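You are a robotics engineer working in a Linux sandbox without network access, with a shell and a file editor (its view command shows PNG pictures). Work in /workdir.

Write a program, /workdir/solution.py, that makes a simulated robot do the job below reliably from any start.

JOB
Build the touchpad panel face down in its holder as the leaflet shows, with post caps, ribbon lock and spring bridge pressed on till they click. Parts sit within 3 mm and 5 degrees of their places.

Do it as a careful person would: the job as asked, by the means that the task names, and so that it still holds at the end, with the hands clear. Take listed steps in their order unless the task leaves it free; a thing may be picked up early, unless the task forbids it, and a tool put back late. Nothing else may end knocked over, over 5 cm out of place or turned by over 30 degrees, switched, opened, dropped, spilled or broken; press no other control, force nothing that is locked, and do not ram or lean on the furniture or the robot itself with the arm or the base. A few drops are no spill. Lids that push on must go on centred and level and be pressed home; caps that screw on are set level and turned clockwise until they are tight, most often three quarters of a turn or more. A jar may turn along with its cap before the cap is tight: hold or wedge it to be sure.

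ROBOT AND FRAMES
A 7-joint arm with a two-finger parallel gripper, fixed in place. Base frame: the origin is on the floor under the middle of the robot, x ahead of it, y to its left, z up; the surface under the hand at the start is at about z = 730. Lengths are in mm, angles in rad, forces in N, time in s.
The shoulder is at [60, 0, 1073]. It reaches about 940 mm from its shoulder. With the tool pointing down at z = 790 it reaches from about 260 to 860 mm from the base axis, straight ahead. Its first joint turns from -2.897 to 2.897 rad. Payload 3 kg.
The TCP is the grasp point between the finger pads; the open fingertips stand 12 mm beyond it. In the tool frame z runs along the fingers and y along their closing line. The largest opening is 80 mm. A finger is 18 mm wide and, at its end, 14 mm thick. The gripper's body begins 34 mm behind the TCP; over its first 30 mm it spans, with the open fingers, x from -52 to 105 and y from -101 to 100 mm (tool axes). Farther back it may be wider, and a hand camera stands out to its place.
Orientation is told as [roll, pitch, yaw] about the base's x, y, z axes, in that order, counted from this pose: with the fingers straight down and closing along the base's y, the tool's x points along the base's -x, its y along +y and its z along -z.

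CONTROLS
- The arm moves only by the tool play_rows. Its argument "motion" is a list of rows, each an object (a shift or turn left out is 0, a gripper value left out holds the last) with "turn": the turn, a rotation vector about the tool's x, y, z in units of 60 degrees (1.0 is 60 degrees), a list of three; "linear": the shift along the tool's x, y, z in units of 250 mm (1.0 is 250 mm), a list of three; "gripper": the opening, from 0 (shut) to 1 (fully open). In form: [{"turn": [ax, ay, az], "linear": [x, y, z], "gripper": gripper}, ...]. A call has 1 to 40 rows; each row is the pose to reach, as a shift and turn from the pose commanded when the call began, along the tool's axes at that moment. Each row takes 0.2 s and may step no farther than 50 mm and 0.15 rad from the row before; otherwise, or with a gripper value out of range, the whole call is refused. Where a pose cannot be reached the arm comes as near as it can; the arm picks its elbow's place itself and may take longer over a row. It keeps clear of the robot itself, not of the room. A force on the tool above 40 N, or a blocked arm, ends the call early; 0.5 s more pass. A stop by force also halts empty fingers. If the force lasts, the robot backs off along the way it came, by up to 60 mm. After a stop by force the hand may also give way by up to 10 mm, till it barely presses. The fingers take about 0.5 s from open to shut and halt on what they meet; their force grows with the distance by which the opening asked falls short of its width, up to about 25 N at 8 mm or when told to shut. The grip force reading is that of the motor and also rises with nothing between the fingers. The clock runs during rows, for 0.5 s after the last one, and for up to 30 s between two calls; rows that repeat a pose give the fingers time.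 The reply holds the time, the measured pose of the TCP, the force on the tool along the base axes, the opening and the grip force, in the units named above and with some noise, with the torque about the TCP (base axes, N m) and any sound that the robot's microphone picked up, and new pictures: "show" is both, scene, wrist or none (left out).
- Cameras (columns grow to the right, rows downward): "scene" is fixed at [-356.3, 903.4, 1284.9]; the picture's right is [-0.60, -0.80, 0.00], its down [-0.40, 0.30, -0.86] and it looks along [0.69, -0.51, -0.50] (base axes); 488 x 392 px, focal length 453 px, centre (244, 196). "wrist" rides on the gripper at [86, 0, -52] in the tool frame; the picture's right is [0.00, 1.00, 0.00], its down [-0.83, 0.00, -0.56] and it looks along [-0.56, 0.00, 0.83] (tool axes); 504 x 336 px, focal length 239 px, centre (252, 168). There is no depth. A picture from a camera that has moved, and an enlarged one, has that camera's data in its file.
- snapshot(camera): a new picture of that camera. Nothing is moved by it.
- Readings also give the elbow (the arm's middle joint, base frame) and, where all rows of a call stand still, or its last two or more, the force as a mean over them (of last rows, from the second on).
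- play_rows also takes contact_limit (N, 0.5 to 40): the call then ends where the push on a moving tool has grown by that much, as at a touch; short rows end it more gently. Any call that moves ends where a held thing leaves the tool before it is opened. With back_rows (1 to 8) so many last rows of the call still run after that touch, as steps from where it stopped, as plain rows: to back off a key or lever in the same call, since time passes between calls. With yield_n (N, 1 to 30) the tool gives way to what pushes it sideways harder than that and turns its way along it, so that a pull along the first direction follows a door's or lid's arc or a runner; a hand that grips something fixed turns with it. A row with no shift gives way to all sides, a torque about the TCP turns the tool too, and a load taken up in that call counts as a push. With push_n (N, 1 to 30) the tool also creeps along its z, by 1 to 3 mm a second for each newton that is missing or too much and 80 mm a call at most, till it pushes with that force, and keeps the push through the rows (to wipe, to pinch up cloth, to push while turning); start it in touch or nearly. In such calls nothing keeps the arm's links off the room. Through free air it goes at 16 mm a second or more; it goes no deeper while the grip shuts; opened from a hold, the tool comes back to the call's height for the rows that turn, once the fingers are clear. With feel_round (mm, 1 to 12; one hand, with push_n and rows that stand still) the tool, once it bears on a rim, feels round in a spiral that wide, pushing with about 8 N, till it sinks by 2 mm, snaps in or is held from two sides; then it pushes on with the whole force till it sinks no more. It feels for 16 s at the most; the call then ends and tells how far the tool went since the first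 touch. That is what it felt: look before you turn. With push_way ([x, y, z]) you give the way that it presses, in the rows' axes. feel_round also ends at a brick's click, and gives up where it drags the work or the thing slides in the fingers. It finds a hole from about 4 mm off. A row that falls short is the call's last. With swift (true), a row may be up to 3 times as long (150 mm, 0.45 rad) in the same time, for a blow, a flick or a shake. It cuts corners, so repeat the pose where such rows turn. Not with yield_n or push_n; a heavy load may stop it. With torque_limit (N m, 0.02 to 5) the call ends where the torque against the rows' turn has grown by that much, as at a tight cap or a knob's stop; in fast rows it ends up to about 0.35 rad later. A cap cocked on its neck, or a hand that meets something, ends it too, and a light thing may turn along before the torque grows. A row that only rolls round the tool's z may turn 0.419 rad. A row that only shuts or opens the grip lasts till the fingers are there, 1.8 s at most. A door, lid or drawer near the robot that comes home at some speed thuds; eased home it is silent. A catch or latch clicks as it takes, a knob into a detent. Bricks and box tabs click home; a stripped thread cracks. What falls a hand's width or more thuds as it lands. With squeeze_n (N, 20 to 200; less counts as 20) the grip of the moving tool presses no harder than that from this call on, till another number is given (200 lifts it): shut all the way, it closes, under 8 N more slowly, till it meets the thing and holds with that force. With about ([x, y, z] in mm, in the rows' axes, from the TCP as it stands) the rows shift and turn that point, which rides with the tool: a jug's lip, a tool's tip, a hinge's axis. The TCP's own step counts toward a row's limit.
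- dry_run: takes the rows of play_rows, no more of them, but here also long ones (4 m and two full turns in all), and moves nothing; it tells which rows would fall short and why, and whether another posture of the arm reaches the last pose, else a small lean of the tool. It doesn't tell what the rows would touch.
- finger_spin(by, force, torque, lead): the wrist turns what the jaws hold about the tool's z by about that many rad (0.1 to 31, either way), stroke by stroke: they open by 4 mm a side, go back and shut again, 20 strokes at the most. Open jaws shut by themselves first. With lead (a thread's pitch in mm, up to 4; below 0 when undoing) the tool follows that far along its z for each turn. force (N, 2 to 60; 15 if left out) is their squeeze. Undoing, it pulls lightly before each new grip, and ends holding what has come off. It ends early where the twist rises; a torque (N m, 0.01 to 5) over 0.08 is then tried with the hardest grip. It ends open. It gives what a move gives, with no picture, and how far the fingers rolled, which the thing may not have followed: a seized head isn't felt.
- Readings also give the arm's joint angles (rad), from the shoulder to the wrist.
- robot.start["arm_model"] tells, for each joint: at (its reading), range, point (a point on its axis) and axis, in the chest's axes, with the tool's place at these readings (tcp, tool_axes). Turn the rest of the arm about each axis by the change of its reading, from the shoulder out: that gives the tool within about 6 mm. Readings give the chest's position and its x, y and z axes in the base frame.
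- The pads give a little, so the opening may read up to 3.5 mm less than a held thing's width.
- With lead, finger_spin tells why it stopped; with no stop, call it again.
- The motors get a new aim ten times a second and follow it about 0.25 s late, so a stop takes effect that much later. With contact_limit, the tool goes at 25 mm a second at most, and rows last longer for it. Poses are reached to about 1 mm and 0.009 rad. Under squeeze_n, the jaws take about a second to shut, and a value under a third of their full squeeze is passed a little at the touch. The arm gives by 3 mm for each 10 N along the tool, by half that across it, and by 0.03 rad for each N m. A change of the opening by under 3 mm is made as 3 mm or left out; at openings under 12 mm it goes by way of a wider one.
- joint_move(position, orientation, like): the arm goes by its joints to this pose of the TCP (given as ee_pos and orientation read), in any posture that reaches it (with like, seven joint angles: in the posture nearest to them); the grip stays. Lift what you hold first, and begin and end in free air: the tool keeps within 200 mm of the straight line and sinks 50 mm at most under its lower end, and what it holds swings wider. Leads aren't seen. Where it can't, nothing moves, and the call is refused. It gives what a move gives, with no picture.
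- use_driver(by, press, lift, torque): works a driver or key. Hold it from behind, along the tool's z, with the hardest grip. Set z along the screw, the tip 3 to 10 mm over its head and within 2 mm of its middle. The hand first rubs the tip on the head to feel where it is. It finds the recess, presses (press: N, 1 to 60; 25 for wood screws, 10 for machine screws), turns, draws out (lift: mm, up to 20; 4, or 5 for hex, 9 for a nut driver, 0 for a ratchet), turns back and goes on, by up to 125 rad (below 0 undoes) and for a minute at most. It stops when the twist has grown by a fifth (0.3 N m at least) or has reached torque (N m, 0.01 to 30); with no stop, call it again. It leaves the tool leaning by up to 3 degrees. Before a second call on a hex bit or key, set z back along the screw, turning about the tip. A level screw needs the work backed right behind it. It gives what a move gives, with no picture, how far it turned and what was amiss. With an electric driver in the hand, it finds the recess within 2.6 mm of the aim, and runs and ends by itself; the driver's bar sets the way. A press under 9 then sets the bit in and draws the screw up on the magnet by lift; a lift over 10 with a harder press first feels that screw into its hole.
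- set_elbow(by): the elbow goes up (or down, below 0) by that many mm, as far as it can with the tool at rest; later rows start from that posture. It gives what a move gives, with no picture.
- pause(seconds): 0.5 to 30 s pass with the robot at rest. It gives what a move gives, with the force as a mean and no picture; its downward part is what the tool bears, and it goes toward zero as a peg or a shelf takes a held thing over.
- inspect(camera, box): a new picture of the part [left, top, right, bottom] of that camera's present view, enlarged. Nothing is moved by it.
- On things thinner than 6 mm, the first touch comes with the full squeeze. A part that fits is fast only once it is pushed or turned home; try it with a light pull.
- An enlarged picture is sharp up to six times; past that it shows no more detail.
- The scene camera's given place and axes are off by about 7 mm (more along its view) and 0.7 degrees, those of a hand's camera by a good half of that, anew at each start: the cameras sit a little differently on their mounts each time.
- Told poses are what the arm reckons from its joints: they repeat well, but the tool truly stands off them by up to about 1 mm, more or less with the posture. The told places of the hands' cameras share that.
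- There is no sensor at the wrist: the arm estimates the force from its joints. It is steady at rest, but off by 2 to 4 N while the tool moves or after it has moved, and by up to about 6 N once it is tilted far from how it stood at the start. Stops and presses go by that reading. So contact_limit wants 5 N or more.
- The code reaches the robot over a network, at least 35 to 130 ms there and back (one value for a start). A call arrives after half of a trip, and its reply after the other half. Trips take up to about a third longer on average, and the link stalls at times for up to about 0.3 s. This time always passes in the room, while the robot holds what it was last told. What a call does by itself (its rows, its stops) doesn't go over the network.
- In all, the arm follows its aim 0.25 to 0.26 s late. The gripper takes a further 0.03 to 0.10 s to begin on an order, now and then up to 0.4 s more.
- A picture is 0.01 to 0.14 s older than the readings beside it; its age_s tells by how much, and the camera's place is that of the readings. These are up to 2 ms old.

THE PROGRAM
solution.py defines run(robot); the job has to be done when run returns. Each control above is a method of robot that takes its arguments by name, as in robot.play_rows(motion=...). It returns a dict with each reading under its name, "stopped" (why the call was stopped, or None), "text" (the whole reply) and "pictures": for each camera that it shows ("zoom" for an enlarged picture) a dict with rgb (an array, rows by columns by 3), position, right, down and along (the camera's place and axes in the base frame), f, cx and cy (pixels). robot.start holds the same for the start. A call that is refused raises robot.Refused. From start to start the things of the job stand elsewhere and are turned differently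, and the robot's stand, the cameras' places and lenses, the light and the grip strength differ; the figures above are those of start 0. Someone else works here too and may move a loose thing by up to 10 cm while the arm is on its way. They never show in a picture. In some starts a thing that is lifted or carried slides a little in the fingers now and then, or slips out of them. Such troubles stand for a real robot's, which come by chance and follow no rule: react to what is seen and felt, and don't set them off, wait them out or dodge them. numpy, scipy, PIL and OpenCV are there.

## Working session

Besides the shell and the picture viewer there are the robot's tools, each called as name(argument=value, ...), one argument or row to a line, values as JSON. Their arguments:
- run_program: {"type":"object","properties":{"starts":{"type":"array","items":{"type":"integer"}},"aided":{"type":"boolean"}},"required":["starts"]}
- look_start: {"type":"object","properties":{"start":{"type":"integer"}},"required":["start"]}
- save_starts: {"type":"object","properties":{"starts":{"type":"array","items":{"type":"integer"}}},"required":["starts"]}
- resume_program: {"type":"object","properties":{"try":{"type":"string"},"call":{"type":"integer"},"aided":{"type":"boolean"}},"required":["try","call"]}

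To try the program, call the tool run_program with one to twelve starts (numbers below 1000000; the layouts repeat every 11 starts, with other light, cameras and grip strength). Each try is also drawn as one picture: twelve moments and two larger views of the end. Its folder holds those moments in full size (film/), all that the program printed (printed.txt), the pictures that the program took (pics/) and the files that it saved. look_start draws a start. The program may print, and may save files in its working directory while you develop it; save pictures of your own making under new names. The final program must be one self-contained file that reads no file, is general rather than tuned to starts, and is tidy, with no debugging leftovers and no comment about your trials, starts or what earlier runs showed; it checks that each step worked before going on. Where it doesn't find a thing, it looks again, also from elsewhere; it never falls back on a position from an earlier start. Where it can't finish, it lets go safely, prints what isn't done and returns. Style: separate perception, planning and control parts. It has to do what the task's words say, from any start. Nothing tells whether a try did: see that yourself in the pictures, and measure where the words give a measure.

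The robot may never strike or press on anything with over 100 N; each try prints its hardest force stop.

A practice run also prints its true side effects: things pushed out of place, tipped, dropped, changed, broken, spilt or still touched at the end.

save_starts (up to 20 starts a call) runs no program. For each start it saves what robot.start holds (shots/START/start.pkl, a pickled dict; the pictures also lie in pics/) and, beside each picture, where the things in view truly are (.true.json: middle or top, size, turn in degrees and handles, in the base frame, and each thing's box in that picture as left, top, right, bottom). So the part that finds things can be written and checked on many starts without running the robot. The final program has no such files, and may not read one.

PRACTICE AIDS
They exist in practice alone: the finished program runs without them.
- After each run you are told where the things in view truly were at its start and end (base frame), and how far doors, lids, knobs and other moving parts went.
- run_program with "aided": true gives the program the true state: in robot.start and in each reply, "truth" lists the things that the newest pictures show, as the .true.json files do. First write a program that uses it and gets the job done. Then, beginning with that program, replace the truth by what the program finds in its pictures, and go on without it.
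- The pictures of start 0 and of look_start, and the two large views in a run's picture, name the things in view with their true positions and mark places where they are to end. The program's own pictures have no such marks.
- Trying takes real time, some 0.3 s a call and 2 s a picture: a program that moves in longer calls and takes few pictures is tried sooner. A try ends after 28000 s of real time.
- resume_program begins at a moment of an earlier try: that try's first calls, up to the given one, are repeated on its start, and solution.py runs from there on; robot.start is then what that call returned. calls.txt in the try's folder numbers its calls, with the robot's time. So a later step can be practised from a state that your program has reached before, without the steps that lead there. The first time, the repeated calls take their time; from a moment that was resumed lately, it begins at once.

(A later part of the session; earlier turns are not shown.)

```bash
cd /workdir && cat src/e_finder.py
```

```text
# ---------------------------------------------------------------------------
# Perception: finding things on the table
# ---------------------------------------------------------------------------

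COLOUR_SOFTNESS = np.array([0.12, 0.06, 0.2], np.float32)


def in_range(tones, colour):
    low, high = np.array(colour, np.float32).T
    return np.clip(np.minimum(tones - low, high - tones) / COLOUR_SOFTNESS + 0.5, 0, 1).min(-1)


def table_tone(picture, frame):
    """The table's colour, from a band round the holder."""
    band = np.vstack([mark(Outline(0, 0, 330 + k, 180 + k), -HOLDER_HEIGHT, 10).edges[:, :3] for k in (0, 30, 60)])
    band = apply(frame, band)
    band = band[unobstructed(picture, band, [picture.hand])]
    return np.median(sample(picture.tones, picture.project(band)[None])[0], axis=0)


def relative_tones(picture, table):
    """The picture's tones less those that the table has in it."""
    tones = picture.tones - table
    bare = in_range(tones, BARE) > 0.5
    return tones - np.median(tones[bare], axis=0) if bare.mean() > 0.1 else tones


def silhouette(picture, things):
    """The pixels that the (shape, pose) pairs cover."""
    mask = np.zeros(picture.rgb.shape[:2], np.uint8)
    for shape, place in things:
        for points in shape.rims:
            points = apply(place, points)
            points = points[picture.depth(points) > 10]
            if len(points) > 2:
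                corners = np.round(8 * (picture.project(points) - 0.5)).astype(np.int32)
                cv2.fillConvexPoly(mask, cv2.convexHull(corners), 1, shift=3)
    return mask


def grown(mask, pixels):
    return (cv2.distanceTransform(1 - mask, cv2.DIST_L2, 3) <= pixels).astype(np.uint8)


class Plan:
    """A picture redrawn as seen from straight above, over a square round a place."""

    def __init__(self, picture, place, reach, step, covered):
        self.place, self.step = place, step
        self.ticks = np.arange(-reach, reach + step / 2, step)
        x, y = np.meshgrid(self.ticks, self.ticks)
        points = apply(place, np.dstack([x, y, np.zeros_like(x)]))
        self.pixels = np.clip(picture.project(points), -9, 9999)
        self.seen = (picture.holds(self.pixels, 1) * (1 - sample(covered, self.pixels))).astype(np.float32)

    def draw(self, image):
        return sample(image, self.pixels) * self.seen

    def stencil(self, yaw, inner, outer=(), middle=(0, 0)):
        """The cells that lie in an outline of the inner size but not in one of the outer size."""
        half = int(np.ceil((norm(inner) / 2 + norm(middle)) / self.step))
        x, y = np.meshgrid(*[np.arange(-half, half + 1) * self.step] * 2)
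        along = x * np.cos(yaw) + y * np.sin(yaw) - middle[0]
        across = y * np.cos(yaw) - x * np.sin(yaw) - middle[1]

        def cover(size):
            depth = (size[0] / 2 - np.hypot(along, across) if len(size) == 1 else
                     np.minimum(size[0] / 2 - np.abs(along), size[1] / 2 - np.abs(across)))
            return np.clip(depth / self.step + 0.5, 0, 1)

        return (cover(inner) - (cover(outer) if len(outer) else 0)).astype(np.float32)

    def mean(self, drawing, stencil, unseen):
        """The drawing's mean under the stencil, at each cell. Hidden cells count as unseen."""
        return unseen + cv2.filter2D(drawing - unseen * self.seen, -1, stencil / stencil.sum(),
                                     borderType=cv2.BORDER_CONSTANT)

    def peaks(self, scores, yaws, least, apart, most):
        """The best poses, given a map of scores for each yaw."""
        best, turns = np.max(scores, axis=0), np.argmax(scores, axis=0)
        found = []
        while len(found) < most and best.max() > least:
            row, column = np.unravel_index(best.argmax(), best.shape)
            found.append((best.max(), self.place @ level_pose(*self.ticks[[column, row]], 0, yaws[turns[row, column]])))
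            cv2.circle(best, (int(column), int(row)), int(apart / self.step), -1, -1)
        return found


def spot_frame(picture, table_z, near, reach):
    """A score and a rough pose of the frame: it is light, with dark windows and a dark border."""
    plan = Plan(picture, level_pose(*near, table_z + HOLDER_HEIGHT + 5), reach, 5, silhouette(picture, [picture.hand]))
    light = plan.draw(picture.tones[..., 2])
    yaws, scores = np.arange(0, 2 * np.pi, np.pi / 24), []
    for yaw in yaws:
        floor = np.minimum(*(plan.mean(light, plan.stencil(yaw, (250, 18), middle=(0, y)), 0) for y in (-46, 46)))
        floor = np.minimum(floor, plan.mean(light, plan.stencil(yaw, (36, 60), middle=(54, 0)), 0))
        dark = [plan.mean(light, plan.stencil(yaw, size, middle=middle), 9) for size, middle in (
            ((70, 36), (-20, 0)), ((18, 40), (99, 0)), ((280, 8), (0, -69)), ((280, 8), (0, 69)))]
        scores.append(floor - (np.max(dark, axis=0) + np.mean(dark, axis=0)) / 2)
    found = plan.peaks(scores, yaws, 0.25, 100, 1)
    return (found[0][0], shifted(found[0][1], (0, 0, -5))) if found else (0, None)


def find_leaflet(picture, tones, bench):
    """The pose of the leaflet's foot: a long light edge behind the frame, with the table before it."""
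    plan = Plan(picture, bench @ pose((0, 230, 4)), 480, 4, silhouette(picture, [picture.hand]))
    bare = plan.draw(in_range(tones, BARE))
    yaws, scores = np.radians(np.arange(-30, 31, 2)), []
    for yaw in yaws:
        sheet = plan.mean(bare, plan.stencil(yaw, (LEAFLET_WIDTH, 60), middle=(0, 30)), 0.5)
        front = plan.mean(bare, plan.stencil(yaw, (LEAFLET_WIDTH, 20), middle=(0, -10)), 0.5)
        sides = sum(plan.mean(bare, plan.stencil(yaw, (40, 30), middle=(side * (LEAFLET_WIDTH / 2 + 25), 15)), 0.5)
                    for side in (-1, 1))
        scores.append((front - sheet + 0.15 * (sides - 1)) * (np.abs(plan.ticks) < 150)[:, None])
    found = plan.peaks(scores, yaws, 0.45, 100, 1)
    return fit_leaflet([picture], shifted(found[0][1], (0, 0, -4))) if found else None


def fit_leaflet(pictures, place):
    """The leaflet's pose that agrees best with all the pictures."""
    spread = np.array([6, 3, 0.3, 0.005, 0.001, 0.015])
    information, evidence = np.diag(spread ** -2), np.zeros(6)
    for picture in pictures:
        seen = fit(picture, SHEET, place @ SHEET_PLACE, spread, [picture.hand], place)
        if seen.support > 0.5:
            information = information + seen.information
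            evidence += seen.information @ twist_of(inverse(place) @ seen.pose @ inverse(SHEET_PLACE))
    x, y, _, _, _, yaw = np.linalg.solve(information, evidence)
    return place @ level_pose(x, y, 0, yaw)


@dataclass(eq=False)
class Item:
    """A part where it was seen. Merit tells, from 0 to 1, how well it matched."""
    kind: Kind
    pose: np.ndarray
    merit: float = 1.0

    @property
    def solid(self):
        return self.kind.shape, self.pose

    def overlaps(self, other):
        return min(distance(self.pose[None, :3, 3] + 2 * UP, *other.solid),
                   distance(other.pose[None, :3, 3] + 2 * UP, *self.solid)) < 6


def patch_share(picture, tones, place, tell):
    """How much of a patch on a part has the patch's colour."""
    outline, z, colour = tell
    points = apply(place, mark(outline, z, 2).edges[:, :3])
    shares = in_range(sample(tones, picture.project(points)[None])[0], colour)
    return np.where(unobstructed(picture, points, [picture.hand]), shares, 0.3).mean()


def appraise(picture, tones, kind, guess, spread, blockers, covered):
    """Fits a part near the guess and tells how well its edges, colour and surroundings match."""
    seen, sureness = fit(picture, kind.shape, guess, spread, blockers), 1.0
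    if kind.tell:
        ends = [seen.pose, seen.pose @ level_pose(0, 0, 0, np.pi)]
        shares = [patch_share(picture, tones, end, kind.tell) for end in ends]
        seen = fit(picture, kind.shape, ends[np.argmax(shares)], spread / 2, blockers)
        sureness = np.clip(0.5 + np.ptp(shares), 0, 1)
    scale = picture.focal / picture.depth(seen.pose[:3, 3])
    mask = silhouette(picture, [(kind.shape, seen.pose)])
    inside = (mask > 0) & (covered == 0)
    ring = (grown(mask, 2 + 6 * scale) > grown(mask, 1 + scale)) & (covered == 0)
    if not inside.any() or not ring.any():
        return Item(kind, guess, 0)
    rims = apply(seen.pose, np.vstack(kind.shape.rims))
    shown = unobstructed(picture, rims[::len(rims) // 100 + 1], blockers).mean()
    colour = in_range(tones[inside], kind.colour).mean()
    around = in_range(tones[ring], BARE).mean()
    merit = seen.support * np.sqrt(colour * shown) * around * sureness
    item = Item(kind, level_pose(*seen.pose[:2, 3], guess[2, 3], yaw_of(seen.pose)), merit)
    item.dbg = np.round((seen.support, colour, around, shown, sureness, scale), 2)  #DBG
    return item


def find_parts(picture, tones, kind, place, reach, blockers, most):
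    """The parts of a kind that stand on the table within reach of the place, best first."""
    covered = grown(silhouette(picture, blockers), 2)
    size = kind.size if kind.turns else kind.size[:1]
    step = float(np.clip(min(size) / 7, 2, 6))
    level, slack = (3, 4) if min(size) > 40 else (kind.height / 2, 0.6 * kind.height)
    plan = Plan(picture, shifted(place, (0, 0, level)), reach, step, covered)
    key, bare = plan.draw(in_range(tones, kind.colour)), plan.draw(in_range(tones, BARE))
    around = (bare + plan.seen - key) / 2
    yaws = np.linspace(0, np.pi, 18, endpoint=False) if kind.turns else np.zeros(1)
    scores = [plan.mean(key, plan.stencil(yaw, size), 0.3)
              + plan.mean(around, plan.stencil(yaw, size + slack + 16, size + slack), 0.6) - 1 for yaw in yaws]
    spread = np.array([step, step, 0.2, 0.002, 0.002, 0.06 if kind.turns else 1e-4])
    items = [appraise(picture, tones, kind, shifted(guess, (0, 0, -level)), spread, blockers, covered)
             for _, guess in plan.peaks(scores, yaws, 0.35, max(size) / 2 + 8, most)]
    return sorted(items, key=lambda item: -item.merit)


def coil_contrast(picture, item):
    """How much the lightness varies up the side of a round part that faces the camera."""
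    toward = unit((picture.eye - item.pose[:3, 3]) * [1, 1, 0])
    columns = [apply(pose(item.pose[:3, 3], (0, 0, turn)), 6 * toward) for turn in (-0.5, 0, 0.5)]
    points = np.array(columns)[:, None] + np.linspace(2.5, 13.5, 30)[:, None] * UP
    return sample(picture.tones[..., 2], picture.project(points)).std(1).mean()


class World:
    """What is known of the table. The bench axes lie on the table under the frame, y away from the robot."""
    LEAST_MERIT = 0.3

    def __init__(self, frame, table):
        self.frame, self.table = frame, table
        self.leaflet = None
        self.seen_low, self.seen_high = np.array([-250.0, -100.0]), np.array([250.0, 250.0])
        self.loose, self.built = [], []

    @property
    def table_z(self):
        return self.frame[2, 3] - HOLDER_HEIGHT

    @property
    def bench(self):
        facing = self.frame[:2, 1] @ self.frame[:2, 3] > 0
        return level_pose(*self.frame[:2, 3], self.table_z, yaw_of(self.frame) + (0 if facing else np.pi))

    def fixtures(self):
        things = [(HOLDER, self.frame), (FRAME, self.frame)] + [item.solid for item in self.built]
        if self.leaflet is not None:
            things += [(SHEET, self.leaflet @ SHEET_PLACE), (STAND, self.leaflet)]
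        return things

    def obstacles(self, but=None):
        """All that is in the hand's way. Where no table was seen beside or behind, a wall is assumed."""
        (left, _), (right, back) = self.seen_low, self.seen_high
        walls = Shape(solids=np.array([[left - 999, -999, 0, left, 999, 999, 0], [right, -999, 0, 1999, 999, 999, 0],
                                       [-999, max(back, 300), 0, 999, 1999, 999, 0]]))
        return [item.solid for item in self.loose if item is not but] + self.fixtures() + [(walls, self.bench)]

    def chart(self, picture):
        """Notes how far the table goes, and where the leaflet stands."""
        tones = relative_tones(picture, self.table)
        bare = cv2.erode((in_range(tones, BARE) > 0.5).astype(np.uint8), np.ones((3, 3)))
        points = picture.on_level(np.argwhere(bare[::3, ::3])[:, ::-1] * 3 + 0.5, self.table_z)
        points = points[(picture.depth(points) > 0) & (norm(points - picture.eye, 1) < 2.2 * (picture.eye[2] - self.table_z))]
        if len(points) > 200:
            points = np.sort(apply(inverse(self.bench), points)[:, :2], axis=0)
            self.seen_low, self.seen_high = np.minimum(self.seen_low, points[10]), np.maximum(self.seen_high, points[-10])
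        if self.leaflet is None:
            self.leaflet = find_leaflet(picture, tones, self.bench)

    def find_again(self, picture, item, reach):
        """The item as this picture shows it, within reach of where it was; or None."""
        kind = SPACER if item.kind is SPRING else item.kind
        blockers = self.fixtures() + [other.solid for other in self.loose if other is not item] + [picture.hand]
        found = find_parts(picture, relative_tones(picture, self.table), kind, item.pose, reach, blockers, 3)
        dbg('again', kind.name, reach, [(round(gap(i.pose, item.pose), 1), round(i.merit, 2), getattr(i, 'dbg', 0)) for i in found])  #DBG
        if not found or found[0].merit < self.LEAST_MERIT:
            return None
        if kind is SPACER:
            dbg('coil', round(coil_contrast(picture, found[0]), 3))  #DBG
            kind = SPRING if coil_contrast(picture, found[0]) > 0.13 else SPACER
        spread = [1, 1, 0.1, 0.001, 0.001, 0.02 if kind.turns else 1e-4]
        seen = fit(picture, kind.shape, shifted(found[0].pose, (0, 0, self.table_z - item.pose[2, 3])), spread, blockers).pose
        return Item(kind, level_pose(*seen[:2, 3], self.table_z, yaw_of(seen)), found[0].merit)

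    def take_stock(self, pictures, wanted):
        """Finds the loose parts afresh; wanted tells how many of each kind. Tells whether all were found.
        From afar the spring counts as a spacer."""
        views = [(picture, relative_tones(picture, self.table)) for picture in pictures]
        self.loose = []
        for kind in sorted(wanted, key=lambda kind: -kind.size.prod()):
            blockers = self.fixtures() + [item.solid for item in self.loose]
            found = []
            for picture, tones in views:
                middle = level_pose(*picture.on_level(picture.centre, self.table_z), yaw_of(picture.tool))
                found += find_parts(picture, tones, kind, middle, 400, blockers + [picture.hand], wanted[kind] + 1)
            kept = []
            for item in sorted(found, key=lambda item: -item.merit):
                if item.merit > self.LEAST_MERIT and not any(item.overlaps(other) for other in kept + self.loose):
                    kept.append(item)
            self.loose += kept[:wanted[kind]]
            dbg('stock', kind.name, [(apply(inverse(self.bench), i.pose[:3, 3])[:2].round().tolist(), round(i.merit, 2)) for i in kept])  #DBG
        return len(self.loose) == sum(wanted.values())
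```

```bash
cd /workdir && cat src/f_planning.py src/g_control.py
```

```text
# ---------------------------------------------------------------------------
# Planning: the arm's postures
# ---------------------------------------------------------------------------

class Kinematics:
    """Postures with the elbow straight over the line from the shoulder to the hand."""
    MOVING = [0, 1, 3, 4, 5, 6]
    LEAST_ELBOW_BEND = 0.6

    def __init__(self, start):
        model = start["arm_model"]
        chest = pose(start["chest position"])
        chest[:3, :3] = np.transpose(start["chest axes"])
        tool = pose(model["tcp"])
        tool[:3, :3] = Rotation.from_matrix(np.transpose(model["tool_axes"])).as_matrix()
        self.tool = chest @ tool
        self.home = np.array(model["at"])
        self.limits = np.array(model["range"]) + [0.04, -0.04]
        self.limits[3, 0] = self.LEAST_ELBOW_BEND
        self.points = apply(chest, model["point"])
        self.axes = unit(np.array(model["axis"]) @ chest[:3, :3].T)
        self.shoulder = self.points[0]
        self.wrist = apply(inverse(self.tool), self.points[5])
        self.span = norm(np.diff(self.points[[1, 3, 5]], axis=0), 1).sum()

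    def forward(self, joints):
        """The tool's pose, and a point and the axis of each joint."""
        turns = Rotation.from_rotvec(self.axes * (joints - self.home)[:, None]).as_matrix()
        motion, points, axes = np.eye(4), [], []
        for point, axis, turn in zip(self.points, self.axes, turns):
            points.append(apply(motion, point))
            axes.append(motion[:3, :3] @ axis)
            step = np.eye(4)
            step[:3, :3], step[:3, 3] = turn, point - turn @ point
            motion = motion @ step
        return motion @ self.tool, np.array(points), np.array(axes)

    def bearing(self, position):
        return np.arctan2(position[1] - self.shoulder[1], position[0] - self.shoulder[0])

    def distance(self, position):
        return norm(np.asarray(position)[:2] - self.shoulder[:2])

    def spans(self, target):
        """Whether the stretched arm is long enough. The wrist lies on a circle round the tool's axis."""
        shoulder = apply(inverse(target), self.shoulder)
        return np.hypot(norm(shoulder[:2]) - norm(self.wrist[:2]), shoulder[2] - self.wrist[2]) < self.span

    def solve(self, target):
        """The joint angles for this pose of the tool, or None."""
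        if not self.spans(target):
            return None
        bearing = self.bearing(target[:3, 3])
        joints = np.array([bearing, 0.4, 0, 1.6, 0, np.pi - 2, wrap(bearing - yaw_of(target), -3.93)])
        for _ in range(25):
            tool, points, axes = self.forward(joints)
            error = np.r_[(target[:3, 3] - tool[:3, 3]) / 300, turn_of(target @ inverse(tool))]
            if norm(error) < 1e-3:
                inside = np.all((joints > self.limits[:, 0]) & (joints < self.limits[:, 1]))
                return joints if inside else None
            rates = np.c_[np.cross(axes, tool[:3, 3] - points) / 300, axes][self.MOVING].T
            step = np.linalg.solve(rates.T @ rates + 1e-4 * np.eye(6), rates.T @ error)
            joints[self.MOVING] += step * min(1, 0.6 / norm(step))
            joints[3] = max(joints[3], self.LEAST_ELBOW_BEND - 0.05)
        return None


# ---------------------------------------------------------------------------
# Planning: grasps and routes
# ---------------------------------------------------------------------------

class NoWay(Failure):
    """The hand cannot get there."""


APPROACH = pose((0, 0, -65))
RELEASE = 7.0
NO_LOAD = np.zeros((0, 3))


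@dataclass
class Grasp:
    """The tool's pose in a part's frame, the part's pose in the tool's frame
    once the fingers have shut, and the opening to come with."""
    tool: np.ndarray
    held: np.ndarray
    opening: float


def grasp_on(kind, turn=0.0, lean=0.0, offset=0.0, short=0.0):
    """The kind's grip, turned about the vertical, leaning about the closing line, shifted along it by
    the offset (which shutting the fingers takes out) and short of the middle by a share of its size."""
    grip = kind.grip
    along, across = abs(np.cos(turn)) + 1e-6, abs(np.sin(turn)) + 1e-6
    span = min(grip.width * along + grip.length * across, (grip.width + 18 * across) / along,
               (grip.length + 18 * along) / across) if kind.turns else grip.width
    pads = level_pose(grip.x, 0, grip.tips + 6, grip.turn + np.pi / 2 + turn)
    tool = pads @ tool_pose((-np.sign(lean) * short * min(grip.length, 30), 0, 0), 0, lean) @ pose((0, 0, -6))
    return Grasp(tool @ pose((0, offset, 0)), inverse(tool), span + 2 * abs(offset) + (10 if offset else 14))


class Planner:
    """Chooses grasps and routes that the arm reaches and that keep it clear of all that is known."""

    def __init__(self, kinematics, world, mount):
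        self.kinematics, self.world = kinematics, world
        self.hand = hand_body(mount).skin

    def clearance(self, joints, opening, obstacles, load=NO_LOAD, most=15.0):
        """The gap round the hand, the forearm and the load (points in the tool's frame)."""
        tool, pivots, _ = self.kinematics.forward(joints)
        points = apply(tool, np.vstack([self.hand, fingers(round(opening)).skin, load]))
        forearm = np.linspace(pivots[3], pivots[5], 6)
        above_table = points[:len(self.hand), 2].min() - self.world.table_z - 3
        return min([above_table] + [distance(points, *thing, most) for thing in obstacles]
                   + [distance(forearm, *thing, most + 70) - 70 for thing in obstacles[-3:]])

    def stance(self, tool, opening, obstacles, load=NO_LOAD):
        """The cost of coming to this pose along the fingers, infinite where that cannot be done."""
        there = self.kinematics.solve(tool)
        room = 0 if there is None else self.clearance(there, opening, obstacles, load)
        before = self.kinematics.solve(tool @ APPROACH) if room > 0.5 else None
        if before is None:
            return np.inf
        room = min([room] + [self.clearance(there + share * (before - there), opening, obstacles) for share in (0.3, 1)])
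        return 0.3 * abs(there[6]) + 0.5 * abs(there[4]) + 8 / room if room > 0.5 else np.inf

    def all_round(self, item, count):
        """Turns of the item's grip, starting from one that is square to the item, or to the table."""
        first = 0 if item.kind.turns else yaw_of(self.world.bench) - yaw_of(item.pose)
        return first + np.arange(count) * 2 * np.pi / count

    def to_seat(self, item, seat, place=None):
        """The best upright grasp of the item (were it at this place) with its pose on the seat, or None."""
        kind, obstacles = item.kind, self.world.obstacles(but=item)
        item = item if place is None else Item(kind, place)
        grasps = [grasp_on(kind, turn) for turn in self.all_round(item, 2 if kind.turns else 24)]
        options = sorted(((self.stance(item.pose @ grasp.tool, grasp.opening, obstacles), grasp) for grasp in grasps),
                         key=lambda option: option[0])
        plans = [(np.inf, None, None)]
        for cost, grasp in options[:2 if kind.turns else 1]:
            ends = {0: np.arange(4) * np.pi / 2 - yaw_of(grasp.tool), 1: [0], 2: [0, np.pi]}[kind.turns]
            for goal in (seat @ level_pose(0, 0, 0, end) for end in ends if cost < np.inf):
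                release = self.stance(goal @ grasp.tool, kind.grip.width + RELEASE, obstacles)
                plans.append((cost + 2 * release, grasp, goal))
        cost, grasp, goal = min(plans, key=lambda plan: plan[0])
        return (grasp, goal) if cost < np.inf else None

    def any_grasp(self, item):
        """The least crooked grasp of an item that cannot be taken upright, or None."""
        def crookedness(choice):
            turn, lean, offset, short = choice
            skew = abs(np.sin(2 * turn)) * (1 + kind.size.max() / 60) + abs(np.sin(turn)) if kind.turns else 0
            return 2 * abs(lean) + abs(offset) / 20 + 4 * short + skew

        kind, obstacles = item.kind, self.world.obstacles(but=item)
        choices = product(self.all_round(item, 48), np.arange(-8, 9) * 0.1, np.arange(-4, 5) * 6, (0, 0.25))
        least, best = np.inf, None
        for choice in sorted(choices, key=crookedness):
            if crookedness(choice) + 0.6 > least:
                break
            grasp = grasp_on(kind, *choice)
            if grasp.opening <= 80:
                between = np.linspace((0, -grasp.opening / 2, 9), (0, grasp.opening / 2, 9), 12)
                cost = crookedness(choice) + self.stance(item.pose @ grasp.tool, grasp.opening, obstacles, between)
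                if cost < least:
                    least, best = cost, grasp
                    best.dbg = np.round(choice, 2).tolist(), round(float(cost), 1)  #DBG
        return best

    def resting_place(self, item, grasp, seat):
        """A free place near the item where it can be set down and taken upright, or None."""
        bench, obstacles = self.world.bench, self.world.obstacles(but=item)
        grid = apply(bench, [(x, y, 0) for x in range(-400, 401, 20) for y in range(-160, 161, 20)])
        for position in sorted(grid, key=lambda position: norm(position - item.pose[:3, 3])):
            if self.kinematics.distance(position) > 770:
                continue
            swing = self.kinematics.bearing(position) - self.kinematics.bearing(item.pose[:3, 3])
            for turn in (0, -0.6, 0.6, -1.2, 1.2) if item.kind.turns else (0,):
                place = level_pose(*position, yaw_of(item.pose) + swing + turn)
                rims = apply(place, np.vstack(item.kind.shape.rims))
                if (apply(inverse(bench), rims)[:, 1].min() > self.world.seen_low[1] + 20
                        and min(distance(rims, *thing) for thing in obstacles) > 12
                        and self.stance(place @ inverse(grasp.held), grasp.opening, obstacles) < 3
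                        and self.to_seat(item, seat, place)):
                    return place
        return None

    def route(self, joints, target, opening, obstacles, load=NO_LOAD):
        """Poses with their postures, to be gone through by the joints, that lead to the target."""
        def is_clear(postures):
            for a, b in zip(postures, postures[1:]):
                steps = int(np.abs(b - a) @ [40, 35, 25, 25, 10, 12, 6]) + 3
                if any(self.clearance(between, opening, obstacles, load) < margin for between in np.linspace(a, b, steps)[1:-1]):
                    return False
            return True

        start, goal = self.kinematics.forward(joints)[0], self.kinematics.solve(target)
        if goal is None:
            raise NoWay("a pose is out of reach")
        margin = min([9] + [self.clearance(end, opening, obstacles, load) - 2 for end in (joints, goal)])
        detours = [[]]
        for rise, pull in ((40, 0), (90, 0), (60, 100), (150, 60), (200, 160)):
            over = [self.raised(end, rise, pull) for end in (start, target)]
            detours += [[self.raised(blend(start, target, 0.5), rise, pull)], over[:1], over[1:], over]
        for detour in detours:
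            postures = [self.kinematics.solve(via) for via in detour] + [goal]
            if all(posture is not None for posture in postures) and is_clear([joints] + postures):
                return list(zip(detour + [target], postures))
        raise NoWay("there is no clear way")

    def raised(self, tool, rise, pull):
        """The pose lifted, and drawn toward the robot as far as that leaves room."""
        bearing = self.kinematics.bearing(tool[:3, 3])
        pull = min(pull, self.kinematics.distance(tool[:3, 3]) - 380)
        return shifted(tool, (-pull * np.cos(bearing), -pull * np.sin(bearing), rise))

# ---------------------------------------------------------------------------
# Control
# ---------------------------------------------------------------------------

class Arm:
    """The robot's controls in terms of poses. Rows are laid out from the measured
    pose, so each call also takes out what the one before fell short by."""

    def __init__(self, robot):
        self.robot = robot
        self.take(robot.start)
        self.mount = inverse(self.pose) @ told_camera(robot.start["pictures"]["wrist"])

    def take(self, reply):
        self.reply = reply
        turn = Rotation.from_euler("xyz", reply["orientation"]).as_rotvec()
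        self.pose = pose(reply["ee_pos"], turn) @ FINGERS_DOWN
        self.joints = np.array(reply["joint angles"])
        self.opening = reply["opening"]
        return reply

    def play(self, poses, opening=None, **options):
        rows = []
        for target in poses:
            change = inverse(self.pose) @ target
            row = {"linear": (change[:3, 3] / 250).tolist(), "turn": (turn_of(change) / (np.pi / 3)).tolist()}
            if opening is not None:
                row["gripper"] = float(np.clip(opening / 80, 0, 1))
            rows.append(row)
        return self.take(self.robot.play_rows(motion=rows, **options))

    def move(self, target, step=30.0, rest=1, opening=None, **options):
        """Goes straight to the target, by at most step mm a row."""
        change = inverse(self.pose) @ target
        count = int(np.clip(max(norm(change[:3, 3]) / step, norm(turn_of(change)) / 0.12) + 1, 1, 40 - rest))
        poses = [blend(self.pose, target, k / count) for k in range(1, count + 1)]
        return self.play(poses + [target] * rest, opening, **options)

    def shift(self, by, **options):
        return self.move(shifted(self.pose, by), **options)

    def trim(self, target, point, tries=3):
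        """The arm reaches its aim only to about a millimetre. This corrects the aim
        till the point (in the tool's frame) is as near its place as the arm can get."""
        for attempt in range(tries):
            miss = apply(inverse(self.pose) @ target, point) - point
            turn = turn_of(inverse(self.pose) @ target)
            miss[2] = 0
            miss[np.abs(miss) < 0.35 + 0.05 * attempt] = 0
            turn[np.abs(turn) < 0.005 + 0.001 * attempt] = 0
            if not miss.any() and not turn.any():
                return
            self.play([self.pose @ pose(point + miss, turn) @ pose(-point)] * 2)

    def grip(self, opening):
        return self.play([self.pose] * 2, opening)

    def swing(self, target, joints):
        """Goes to the target by the joints, in the posture given."""
        angles = Rotation.from_matrix((target @ FINGERS_DOWN)[:3, :3]).as_euler("xyz")
        return self.take(self.robot.joint_move(position=target[:3, 3].tolist(), orientation=angles.tolist(),
                                               like=joints.tolist()))

    def push(self, force, rows, **options):
        """Presses straight down with this force."""
        down = (-UP @ self.pose[:3, :3]).tolist()
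        return self.play([self.pose] * rows, push_n=force, push_way=down, **options)

    def heard_snap(self):
        return re.search(r"heard:.*\b(snap|click)", self.reply["text"]) is not None

    def settle(self):
        self.play([self.pose])

    def look(self, point=None, half=56):
        """A picture from the wrist, enlarged round a point if one is given."""
        if point is None:
            raw = self.robot.snapshot(camera="wrist")["pictures"]["wrist"]
        else:
            whole = Picture(self.robot.start["pictures"]["wrist"], self.mount, self.pose, self.opening)
            size = np.array([1.5 * half, half])
            middle = np.clip(whole.project(point), size, whole.rgb.shape[1::-1] - size)
            box = np.r_[middle - size, middle + size].astype(int).tolist()
            raw = self.robot.inspect(camera="wrist", box=box)["pictures"]["zoom"]
        return Picture(raw, self.mount, self.pose, self.opening)

    def look_from_scene(self):
        raw = self.robot.snapshot(camera="scene")["pictures"]["scene"]
        return Picture(raw, inverse(self.pose) @ told_camera(raw), self.pose, self.opening)
```

```bash
cd /workdir && cat src/h_task.py dev/x_log.py dev/u.py
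```

```text
# ---------------------------------------------------------------------------
# The job
# ---------------------------------------------------------------------------

ROUGH_TABLE_Z = 730.0


class Lost(Failure):
    """A part is not where it should be."""


class Assembler:
    """Finds its way round the table, then fits the parts one by one."""
    SURVEY = [(260, -20, 0), (260, -200, 0), (0, -200, 0), (-260, -200, 0), (-260, -20, 0)]
    FURTHER_SURVEY = [(0, -50, 0), (380, -100, -0.6), (380, 60, 0.3), (130, 20, -1.2), (-130, 20, 1.2),
                      (-380, 60, -0.3), (-380, -100, 0.6), (-130, -130, 0), (130, -130, 0)]
    ATTEMPTS = 5

    def __init__(self, robot):
        self.arm = Arm(robot)
        self.kinematics = Kinematics(robot.start)
        self.world = self.planner = None
        self.steps = list(STEPS)
        self.holding = None

    # Getting about

    def travel(self, target):
        """Goes to the target by a clear route, with whatever the hand holds."""
        arm = self.arm
        load = NO_LOAD if self.holding is None else apply(self.holding.pose, self.holding.kind.shape.skin)
        for via, joints in self.planner.route(arm.joints, target, arm.opening, self.world.obstacles(), load):
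            arm.swing(via, joints)
            dbg('swing', arm.reply['time_s'], arm.reply['stopped'], np.round(arm.joints - joints, 2).tolist() if np.abs(arm.joints - joints).max() > .1 else '')  #DBG
            self.check_hold()
            if arm.reply["stopped"]:
                raise Failure("the arm was stopped on its way")

    def look_from(self, target):
        self.travel(target)
        self.arm.settle()
        return self.arm.look()

    def lookout(self, position, turn=0.0):
        """A pose high over the table from which the camera looks outward."""
        bearing, radius = self.kinematics.bearing(position), max(self.kinematics.distance(position), 370)
        place = self.kinematics.shoulder[:2] + radius * np.array([np.cos(bearing), np.sin(bearing)])
        return tool_pose((*place, ROUGH_TABLE_Z + (260 if radius < 520 else 225)), bearing + turn)

    # Finding things

    def find_frame(self):
        """Leaves the hand over the frame. Gives the frame's pose and a picture of it."""
        arm, shoulder = self.arm, self.kinematics.shoulder
        glances = [arm.look_from_scene, arm.look]
        for bearing in (None, None, 0.0, 0.6, 1.2, -0.5):
            if bearing is not None:
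                target = self.lookout(shoulder + [np.cos(bearing), np.sin(bearing), 0])
                arm.swing(target, self.kinematics.solve(target))
            picture = glances.pop(0)() if glances else arm.look()
            score, frame = spot_frame(picture, ROUGH_TABLE_Z, (400, 150), 650)
            if frame is None:
                continue
            target = self.lookout(frame[:3, 3] - 190 * unit((frame[:3, 3] - shoulder) * [1, 1, 0]))
            arm.swing(target, self.kinematics.solve(target))
            arm.settle()
            picture = arm.look()
            score, frame = spot_frame(picture, ROUGH_TABLE_Z, frame[:2, 3], 200)
            if frame is not None:
                frame = fit(picture, FRAME, frame, (4, 4, 0.5, 0.002, 0.002, 0.04), [picture.hand]).pose
                seen = fit(picture, FRAME, frame, LOOSE, [picture.hand])
                dbg('frame', round(score, 2), round(seen.support, 2))  #DBG
                if seen.support > 0.5:
                    return level_pose(*frame[:3, 3], yaw_of(frame)), picture
        raise Failure("the frame was not found")

    def get_bearings(self):
        """Finds the frame and the leaflet, and measures how the camera sits on the hand."""
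        arm = self.arm
        frame, overview = self.find_frame()
        world = self.world = World(frame, table_tone(overview, frame))
        world.chart(overview)
        self.planner = Planner(self.kinematics, world, arm.mount)
        tag('cal')  #DBG
        views = []
        for x, y, yaw in ((35, 0, np.pi), (0, 10, np.pi / 2), (-35, 0, 0), (0, -10, -np.pi / 2)):
            views.append(self.look_from(world.bench @ tool_pose((x, y, 100), yaw)))
        arm.grip(25)
        finger_views = [views[-1], arm.look(arm.pose[:3, 3])]
        arm.grip(80)
        arm.mount, world.frame = calibrate(views, finger_views, arm.mount, frame)
        self.planner = Planner(self.kinematics, world, arm.mount)
        dbg('mount', twist_of(arm.mount), 'frame', twist_of(world.frame), [round(fit(p, FRAME, world.frame, ON_LEVEL, [p.hand]).support, 2) for p in views])  #DBG

    def survey(self):
        """Looks over the table till all parts that are still needed have been found."""
        world = self.world
        wanted = Counter(SPACER if kind is SPRING else kind for kind, _ in self.steps)
        pictures = []
        tag('survey')  #DBG
        for views in (self.SURVEY, self.FURTHER_SURVEY):
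            for x, y, turn in views:
                try:
                    pictures.append(self.look_from(self.lookout(apply(world.bench, (x, y, 0)), turn)))
                except NoWay:
                    continue
                world.chart(pictures[-1])
            if world.leaflet is not None:
                world.leaflet = fit_leaflet(pictures, shifted(world.leaflet, (0, 0, world.table_z - world.leaflet[2, 3])))
                dbg('leaflet', twist_of(inverse(world.bench) @ world.leaflet), world.seen_low, world.seen_high)  #DBG
            if world.take_stock(pictures, wanted):
                return

    def candidates(self, kind):
        """The loose parts that may be of this kind, nearest first."""
        loose = sorted(self.world.loose, key=lambda item: gap(item.pose, self.arm.pose))
        found = [item for item in loose if item.kind is kind]
        return found or [item for item in loose if {item.kind, kind} == {SPACER, SPRING}]

    def examine(self, item):
        """Looks at the item from near by and brings it up to date. Tells whether it was as expected."""
        arm, world = self.arm, self.world
        tag(item.kind.name + ' table')  #DBG
        arm.settle()
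        seen = None
        if item.kind.size.max() < 80:
            seen = world.find_again(arm.look(apply(item.pose, 8 * UP), 56 if item.kind.size.max() < 50 else 84), item, 16)
        if seen is None:
            seen = world.find_again(arm.look(), item, 130)
        if seen is None:
            seen = world.find_again(self.look_from(self.lookout(self.planner.raised(item.pose, 0, 100)[:3, 3])), item, 150)
        if seen is None:
            raise Lost(f"the {item.kind.name} is gone")
        change = inverse(item.pose) @ seen.pose
        expected = seen.kind is item.kind and norm(change[:2, 3]) < 8 and gap(arm.pose, item.pose) < 130 and arm.pose[2, 3] < world.table_z + 150
        if item.kind.turns == 2 and abs(yaw_of(change)) > np.pi / 2:
            seen.pose = seen.pose @ level_pose(0, 0, 0, np.pi)
        expected &= abs(yaw_of(inverse(item.pose) @ seen.pose)) < 0.15
        dbg('examined', seen.kind.name, twist_of(inverse(item.pose) @ seen.pose), expected, err(seen))  #DBG
        item.kind, item.pose = seen.kind, seen.pose
        return expected

    # Handling parts

    def check_hold(self):
        if self.holding is not None and self.arm.opening < self.holding.kind.grip.width - 4.5:
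            name, self.holding = self.holding.kind.name, None
            dbg('DROPPED', name, self.arm.reply['stopped'], self.arm.pose[:3, 3])  #DBG
            raise Lost(f"the {name} slipped out of the fingers")

    def take(self, item, grasp):
        """Comes down on the item and shuts the fingers on it."""
        arm, kind = self.arm, item.kind
        target = item.pose @ grasp.tool
        arm.move(target @ pose((0, 0, kind.grip.tips - kind.height - 6)), opening=grasp.opening)
        arm.move(target, step=5, contact_limit=10)
        miss = twist_of(inverse(target) @ arm.pose)
        if norm(miss[:3]) < 4:
            arm.grip(0)
        dbg('take', arm.reply['time_s'], miss, arm.opening, arm.reply['grasp_force'], arm.reply['stopped'])  #DBG
        if norm(miss[:3]) >= 4 or not kind.grip.width - 4.5 < arm.opening < grasp.opening - 5:
            arm.grip(grasp.opening)
            arm.move(target @ APPROACH, step=15)
            raise Failure(f"the {kind.name} could not be gripped")
        miss *= [1, 0, 1, 0, 1, 0]
        self.world.loose.remove(item)
        self.holding = Item(kind, inverse(pose(miss[:3], miss[3:])) @ grasp.held)

    def let_go(self, retreat):
        """Opens the fingers a little and draws the hand back along them."""
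        self.holding = None
        self.arm.grip(min(self.arm.opening + RELEASE + 1, 80))
        self.arm.move(self.arm.pose @ pose((0, 0, -retreat)), step=15)

    def bring_near(self, item, grasp, place):
        """Moves a part that is awkward to get at to a better place on the table."""
        arm = self.arm
        self.take(item, grasp)
        arm.shift(3 * UP, rest=0)
        arm.move(arm.pose @ pose((0, 0, -45)), step=12)
        self.check_hold()
        target = place @ inverse(self.holding.pose)
        self.travel(shifted(target, 35 * UP))
        arm.move(shifted(target, 8 * UP), step=15, rest=0)
        arm.move(shifted(target, -1 * UP), step=3, contact_limit=7)
        self.check_hold()
        self.let_go(60)
        self.world.loose.append(Item(item.kind, place))

    def fetch(self, kind, seat):
        """Picks up a part of this kind. Gives its pose on the seat."""
        planner = self.planner
        for _ in range(10):
            items = self.candidates(kind)
            if not items:
                raise Lost(f"no {kind.name} was found")
            item, plan = next(((item, plan) for item in items if (plan := planner.to_seat(item, seat))), (items[0], None))
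            grasp = plan[0] if plan else planner.any_grasp(item)
            if grasp is None:
                raise Failure(f"the {kind.name} cannot be reached")
            dbg('fetch', item.kind.name, getattr(grasp, 'dbg', ''), apply(inverse(self.world.bench), item.pose[:3, 3]).round())  #DBG
            self.travel(item.pose @ grasp.tool @ pose((0, 0, -100 if kind.size.max() > 150 else -65)))
            if not self.examine(item) or item.kind is not kind:
                continue
            if plan:
                self.take(item, grasp)
                return plan[1]
            place = planner.resting_place(item, grasp, seat)
            if place is None:
                raise Failure(f"there is no room to set down the {kind.name}")
            self.bring_near(item, grasp, place)
        raise Failure(f"the {kind.name} could not be picked up")

    def look_at_held(self):
        """A picture of the part in the hand, and a fit of its pose."""
        arm, kind = self.arm, self.holding.kind
        picture = arm.look(apply(arm.pose, 12 * UP), 70) if kind.size.max() < 50 else arm.look()
        seen = fit(picture, kind.shape, arm.pose @ self.holding.pose, (0.7, 0.4, 2, 0.01, 0.03, 0.01), [picture.hand], arm.pose)
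        dbg('held', twist_of(inverse(arm.pose) @ seen.pose @ inverse(self.holding.pose)), round(seen.support, 2), seen.count, err(Item(kind, arm.pose @ self.holding.pose), arm.pose))  #DBG
        return picture, seen

    def height_over(self, goal):
        return (self.arm.pose @ self.holding.pose)[2, 3] - goal[2, 3]

    def carry(self, goal):
        """Brings the held part over its seat and lines it up by sight. Gives the seat as seen there."""
        arm, world, kind = self.arm, self.world, self.holding.kind
        tag(kind.name + ' gripped')  #DBG
        _, before = self.look_at_held()
        before.pose = inverse(arm.pose) @ before.pose
        level = world.frame[2, 3] + 12 + max([34] + [item.pose[2, 3] + item.kind.height - world.frame[2, 3] for item in world.built])
        arm.shift((level - world.table_z) * UP, step=15)
        self.check_hold()
        self.travel(shifted(goal, (level - goal[2, 3]) * UP) @ inverse(self.holding.pose))
        arm.move(shifted(goal, (kind.entry + 7) * UP) @ inverse(self.holding.pose), step=12)
        self.check_hold()
        tag(kind.name + ' hand')  #DBG
        picture, after = self.look_at_held()
        if min(before.support, after.support) > 0.5 and kind is not SPRING:
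            if kind.size.max() > 100:
                self.holding.pose = inverse(arm.pose) @ after.pose
            else:
                self.holding.pose = inverse(arm.pose) @ after.pose @ inverse(before.pose) @ self.holding.pose
        blockers = [picture.hand, (kind.shape, arm.pose @ self.holding.pose)] + [item.solid for item in world.built]
        seen = fit(picture, FRAME, world.frame, (0.6, 0.6, 0.15, 0.001, 0.001, 0.002), blockers)
        dbg('local frame', twist_of(inverse(world.frame) @ seen.pose), round(seen.support, 2), seen.count)  #DBG
        if seen.support > 0.5 and seen.count > 40:
            goal = seen.pose @ inverse(world.frame) @ goal
        if not kind.turns:
            goal = level_pose(*goal[:3, 3], yaw_of(arm.pose @ self.holding.pose))
        hover = shifted(goal, (kind.entry + 3) * UP) @ inverse(self.holding.pose)
        arm.move(hover)
        arm.trim(hover, self.holding.pose[:3, 3])
        self.check_hold()
        say(self, 'hover', goal)  #DBG
        return goal

    def lower(self, goal):
        """Goes down till the held part bears on something. Gives its height over the seat."""
        self.arm.shift(-(self.height_over(goal) + 3) * UP, step=2.5, rest=1, contact_limit=7)
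        self.check_hold()
        say(self, 'lower', goal)  #DBG
        return self.height_over(goal)

    def ease(self, force):
        """Takes the push off again: the arm has given way to it."""
        self.arm.shift(0.27 * force * UP, step=4, rest=0)

    def insert(self, goal):
        """Sets the held part on its seat and presses it home if it clicks."""
        arm, kind = self.arm, self.holding.kind
        near_enough = min(kind.entry - 1.6, 5)
        if self.lower(goal) > near_enough:
            arm.push(10, 4, feel_round=3)
            self.check_hold()
            say(self, 'feel', goal)  #DBG
            snapped = arm.heard_snap()
            sunk = self.height_over(goal) <= near_enough + 0.6
            self.ease(10)
            if snapped:
                return
            if not sunk:
                raise Failure(f"the {kind.name} does not go into its place")
        if kind.clicks and not arm.heard_snap():
            for force in (27, 30):
                arm.push(force, 8)
                self.check_hold()
                say(self, 'push', goal)  #DBG
                if arm.heard_snap():
                    self.ease(force)
                    return
            self.ease(30)
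            raise Failure(f"the {kind.name} does not click")

    def verify(self, kind, goal):
        """Looks whether the part sits in its place."""
        tag(kind.name + ' placed')  #DBG
        picture = self.arm.look(apply(goal, 8 * UP), 84) if kind.size.max() < 50 else self.arm.look()
        spread = (1, 1, 1, 0.01, 0.01, 0.01 if kind.turns else 1e-4)
        seen = fit(picture, kind.shape, goal, spread, [picture.hand] + [item.solid for item in self.world.built])
        dbg('placed', twist_of(inverse(goal) @ seen.pose), round(seen.support, 2), seen.count, err(Item(kind, goal)))  #DBG

    def install(self, kind, seat):
        goal = self.fetch(kind, self.world.frame @ pose(seat))
        for attempt in range(3):
            goal = self.carry(goal) if attempt == 0 else goal
            try:
                self.insert(goal)
            except Lost:
                raise
            except Failure as failure:
                print(failure)
            break
        self.let_go(55)
        self.arm.grip(60)
        self.verify(kind, goal)
        self.world.built.append(Item(kind, goal))

    def assemble(self):
        self.get_bearings()
        self.survey()
        while self.steps:
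            kind, seat = self.steps[0]
            dbg('STEP', kind.name, seat, self.arm.reply['time_s'])  #DBG
            for attempt in range(2):
                try:
                    self.install(kind, seat)
                    break
                except Lost as failure:
                    print(failure)
                    after_loss(self)  #DBG
                    self.arm.shift(40 * UP, opening=80)
                    self.survey()
                except Failure as failure:
                    print(failure)
            self.steps.pop(0)


def run(robot):
    assembler = Assembler(robot)
    assembler.assemble()
    assembler.arm.shift(80 * UP, opening=80)
    finish(assembler)  #DBG


# ---- dev logging
import pickle as _pk, os as _os, traceback as _tb
np.set_printoptions(precision=3,suppress=True,linewidth=200)
_n=[0]; _tag=['']; _truth=[None]; _log=[]
def _f(a):
    if isinstance(a,np.ndarray) and a.shape==(6,): return '[%.1f %.1f %.1f|%.3f %.3f %.3f]'%tuple(a)
    return str(a).replace('np.float64','').replace('np.float32','').replace('array','')
def dbg(*a):
    with open('log.txt','a') as f: f.write(' '.join(_f(x) for x in a)+'\n')
def tag(t): _tag[0]=t
def err(item,axes=None):
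    c=apply(item.pose,(0,0,item.kind.height/2)); T=[t for t in (_truth[0] or []) if t['name']==item.kind.name]
    if not T: return 'T?'
    t=min(T,key=lambda t:norm(np.array(t['centre'])-c)); d=np.array(t['centre'])-c; d[2]=sum(t['foot_top_z'])/2-c[2]
    dy=wrap(np.radians(t['yaw'])-yaw_of(item.pose))
    if item.kind.turns==2: dy=wrap(2*dy)/2
    if axes is not None: d=d@axes[:3,:3]
    return 'T(%.1f %.1f %.1f yaw %.0f tilt %s)'%(*d,np.degrees(dy) if item.kind.turns else 0,t.get('tilt'))
def _extra(r):
    return ' '.join(l for l in r['text'].split('\n')[1:] if l.split(':')[0] not in ('time_s','ee_pos','orientation','wrist_force','moment','opening','grasp_force','joint angles','elbow','chest position','chest axes','mean force','truth') and not l.startswith('joints allow'))[:260]
def say(A,w,goal):
    r=A.arm.reply; dbg(w,r['time_s'],twist_of(inverse(goal)@A.arm.pose@A.holding.pose),'F',r['wrist_force'],r['opening'],r['stopped'] or '',_extra(r))
class _Spy:
    def __init__(s,robot,arm): s._r=robot; s._a=arm
    def __getattr__(s,k):
        v=getattr(s._r,k)
        if k not in('snapshot','inspect'): return v
        def f(**kw):
            r=v(**kw); a=s._a; _os.makedirs('d',exist_ok=True); _truth[0]=r.get('truth')
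            raw=dict(list(r['pictures'].values())[0])
            _pk.dump(dict(pic=raw,tool=a.pose,opening=a.opening,mount=a.mount,truth=r.get('truth'),tag=_tag[0],q=a.joints,t=a.reply['time_s']),open('d/%03d.pkl'%_n[0],'wb'))
            dbg('  pic',_n[0],_tag[0]); _n[0]+=1
            return r
        return f
_init=Arm.__init__
def _i(self,robot): _init(self,robot); self.robot=_Spy(robot,self)
Arm.__init__=_i
def after_loss(A):
    tag('loss'); A.arm.look(); A.arm.look_from_scene()
    k=A.steps[0][0]; dbg('LOSS',[(t['name'],apply(inverse(A.world.frame),t['centre']).round().tolist(),t['tilt']) for t in (_truth[0] or []) if t['name']==k.name])
def finish(A):
    tag('end'); A.arm.look(); dbg('END',A.arm.reply['time_s'])
_run=run
def run(robot):
    try: _run(robot)
    except Exception: dbg('CRASH',_tb.format_exc()); print('CRASH',_tb.format_exc()[-300:])
import sys,glob,pickle,time; sys.path.insert(0,'/workdir/dev')
src=''.join(open(f).read() for f in sorted(glob.glob('/workdir/src/*.py')))
open('/workdir/dev/sol.py','w').write(src)
import sol
sol.dbg=lambda *a:print(*a) if getattr(sol,"V",0) else None
from sol import *
np.set_printoptions(precision=3,suppress=True,linewidth=160)
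from scipy.optimize import least_squares
def ld(f): return pickle.load(open(f,'rb'))
def tool_of(ee,o): return pose(ee)@pose(turn=Rotation.from_euler('xyz',o).as_rotvec())@FINGERS_DOWN
def six(T): return np.r_[T[:3,3],turn_of(T)]
def overlay(p,items,sc=1,blockers=()):
    im=cv2.resize(p.rgb[:,:,::-1].copy(),None,fx=sc,fy=sc,interpolation=cv2.INTER_CUBIC)
    for k,(shape,place) in enumerate(items):
        P,_=visible_edges(p,shape,place,blockers,2000)
        for u in p.project(apply(place,P)):
            cv2.circle(im,(int((u[0]*sc-.5)*16),int((u[1]*sc-.5)*16)),10,[(255,0,255),(0,255,0),(0,255,255),(255,255,0)][k%4],-1,cv2.LINE_AA,4)
    return im
def montage(L,out,nc=3,sc=1):
    h=max(l.shape[0] for l in L); w=max(l.shape[1] for l in L)
    M=np.zeros((h*((len(L)+nc-1)//nc),w*nc,3),np.uint8)
    for i,l in enumerate(L): M[i//nc*h:i//nc*h+l.shape[0],i%nc*w:i%nc*w+l.shape[1]]=l
    if sc!=1: M=cv2.resize(M,None,fx=sc,fy=sc,interpolation=cv2.INTER_AREA)
    cv2.imwrite('/workdir/view/'+out,M)
def label(im,t,y=14):
    im=np.ascontiguousarray(im); cv2.putText(im,str(t),(3,y),0,0.45,(0,0,0),3); cv2.putText(im,str(t),(3,y),0,0.45,(0,255,255),1); return im
def dimfit(make,par,free,pics,poses,prior=(0.3,0.3,0.2,.002,.002,.003),blockers=None,rads=(6,4,3,2,2)):
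    """make(par)->Shape (same row count!); each pic has own pose twist with prior; plus a common (x,y,yaw)."""
    par=dict(par); n=len(pics); prior=np.array(prior); x=np.r_[[par[k] for k in free],np.zeros(3+6*n)]; nf=len(free)
    def un(x):
        q=dict(par); q.update(zip(free,x[:nf])); C=level_pose(x[nf],x[nf+1],0,x[nf+2])
        return q,[poses[i]@C@pose(x[nf+3+6*i:nf+6+6*i],x[nf+6+6*i:nf+9+6*i]) for i in range(n)]
    for rad in rads:
        q,T=un(x); S=make(q); M=[]
        D=[]
        for k in free:
            q2=dict(q); q2[k]+=1e-3; S2=make(q2); D.append((S2.edges[:,:3]-S.edges[:,:3])/1e-3 if S2.edges.shape==S.edges.shape else 0*S.edges[:,:3])
        D=np.array(D); xs=x[:nf].copy()
        for i,p in enumerate(pics):
            P,Tn=visible_edges(p,S,T[i],blockers[i] if blockers else (),3000)
            idx=np.array([np.argmin(((S.edges[:,:6]-np.r_[a,b])**2).sum(1)) for a,b in zip(P,Tn)])
            _,u,nn=edge_frames(p,T[i],P,Tn); o,f=edge_offsets(p,u,nn,rad); M.append((idx[f],(u+nn*o[:,None])[f],nn[f]))
        def res(x):
            q,T=un(x); E=S.edges[:,:3]+np.einsum('k,kni->ni',x[:nf]-xs,D)
            return np.concatenate([((p.project(apply(t,E[m[0]]))-m[1])*m[2]).sum(1) for p,t,m in zip(pics,T,M)]+[(x[nf+3:]/np.tile(prior,n))*0.5,0.1*(x[:nf]-[par[k] for k in free])])
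        x=least_squares(res,x,loss='cauchy',f_scale=max(.5,rad/4),x_scale='jac',max_nfev=25).x
    q,T=un(x); print('res',np.median(abs(res(x))).round(2),{k:round(float(q[k]),2) for k in free})
    return q,T
def pic(run,i,mount=None):
    d=ld(glob.glob(f'/workdir/runs/{run}*/d/%03d.pkl'%i)[0]); p=Picture(d['pic'],d['mount'] if mount is None else mount,d['tool'],d['opening']); p.d=d; return p
def pics(run,tag='',mount=None):
    n=len(glob.glob(f'/workdir/runs/{run}*/d/*.pkl')); o=[]
    for i in range(n):
        d=ld(glob.glob(f'/workdir/runs/{run}*/d/%03d.pkl'%i)[0])
        if tag in d['tag']: p=pic(run,i,mount); p.i=i; o.append(p)
    return o

def nominal(run):
    d=ld(glob.glob(f'/workdir/runs/{run}*/d/000.pkl')[0]); return inverse(d['tool'])@told_camera(d['pic'])
def survey(s):
    S=ld(f'/workdir/runs/009_start{s}/survey.pkl'); P=[]
    for v in S['views']:
        p=Picture(v['pic'],inverse(v['tool'])@told_camera(v['pic']),v['tool'],80); P.append(p)
    return P,ld('/workdir/dev/truth.pkl')[s%11]
def tpose(t): return level_pose(*t['centre'][:2],t['foot_top_z'][0],np.radians(t['yaw']))
```

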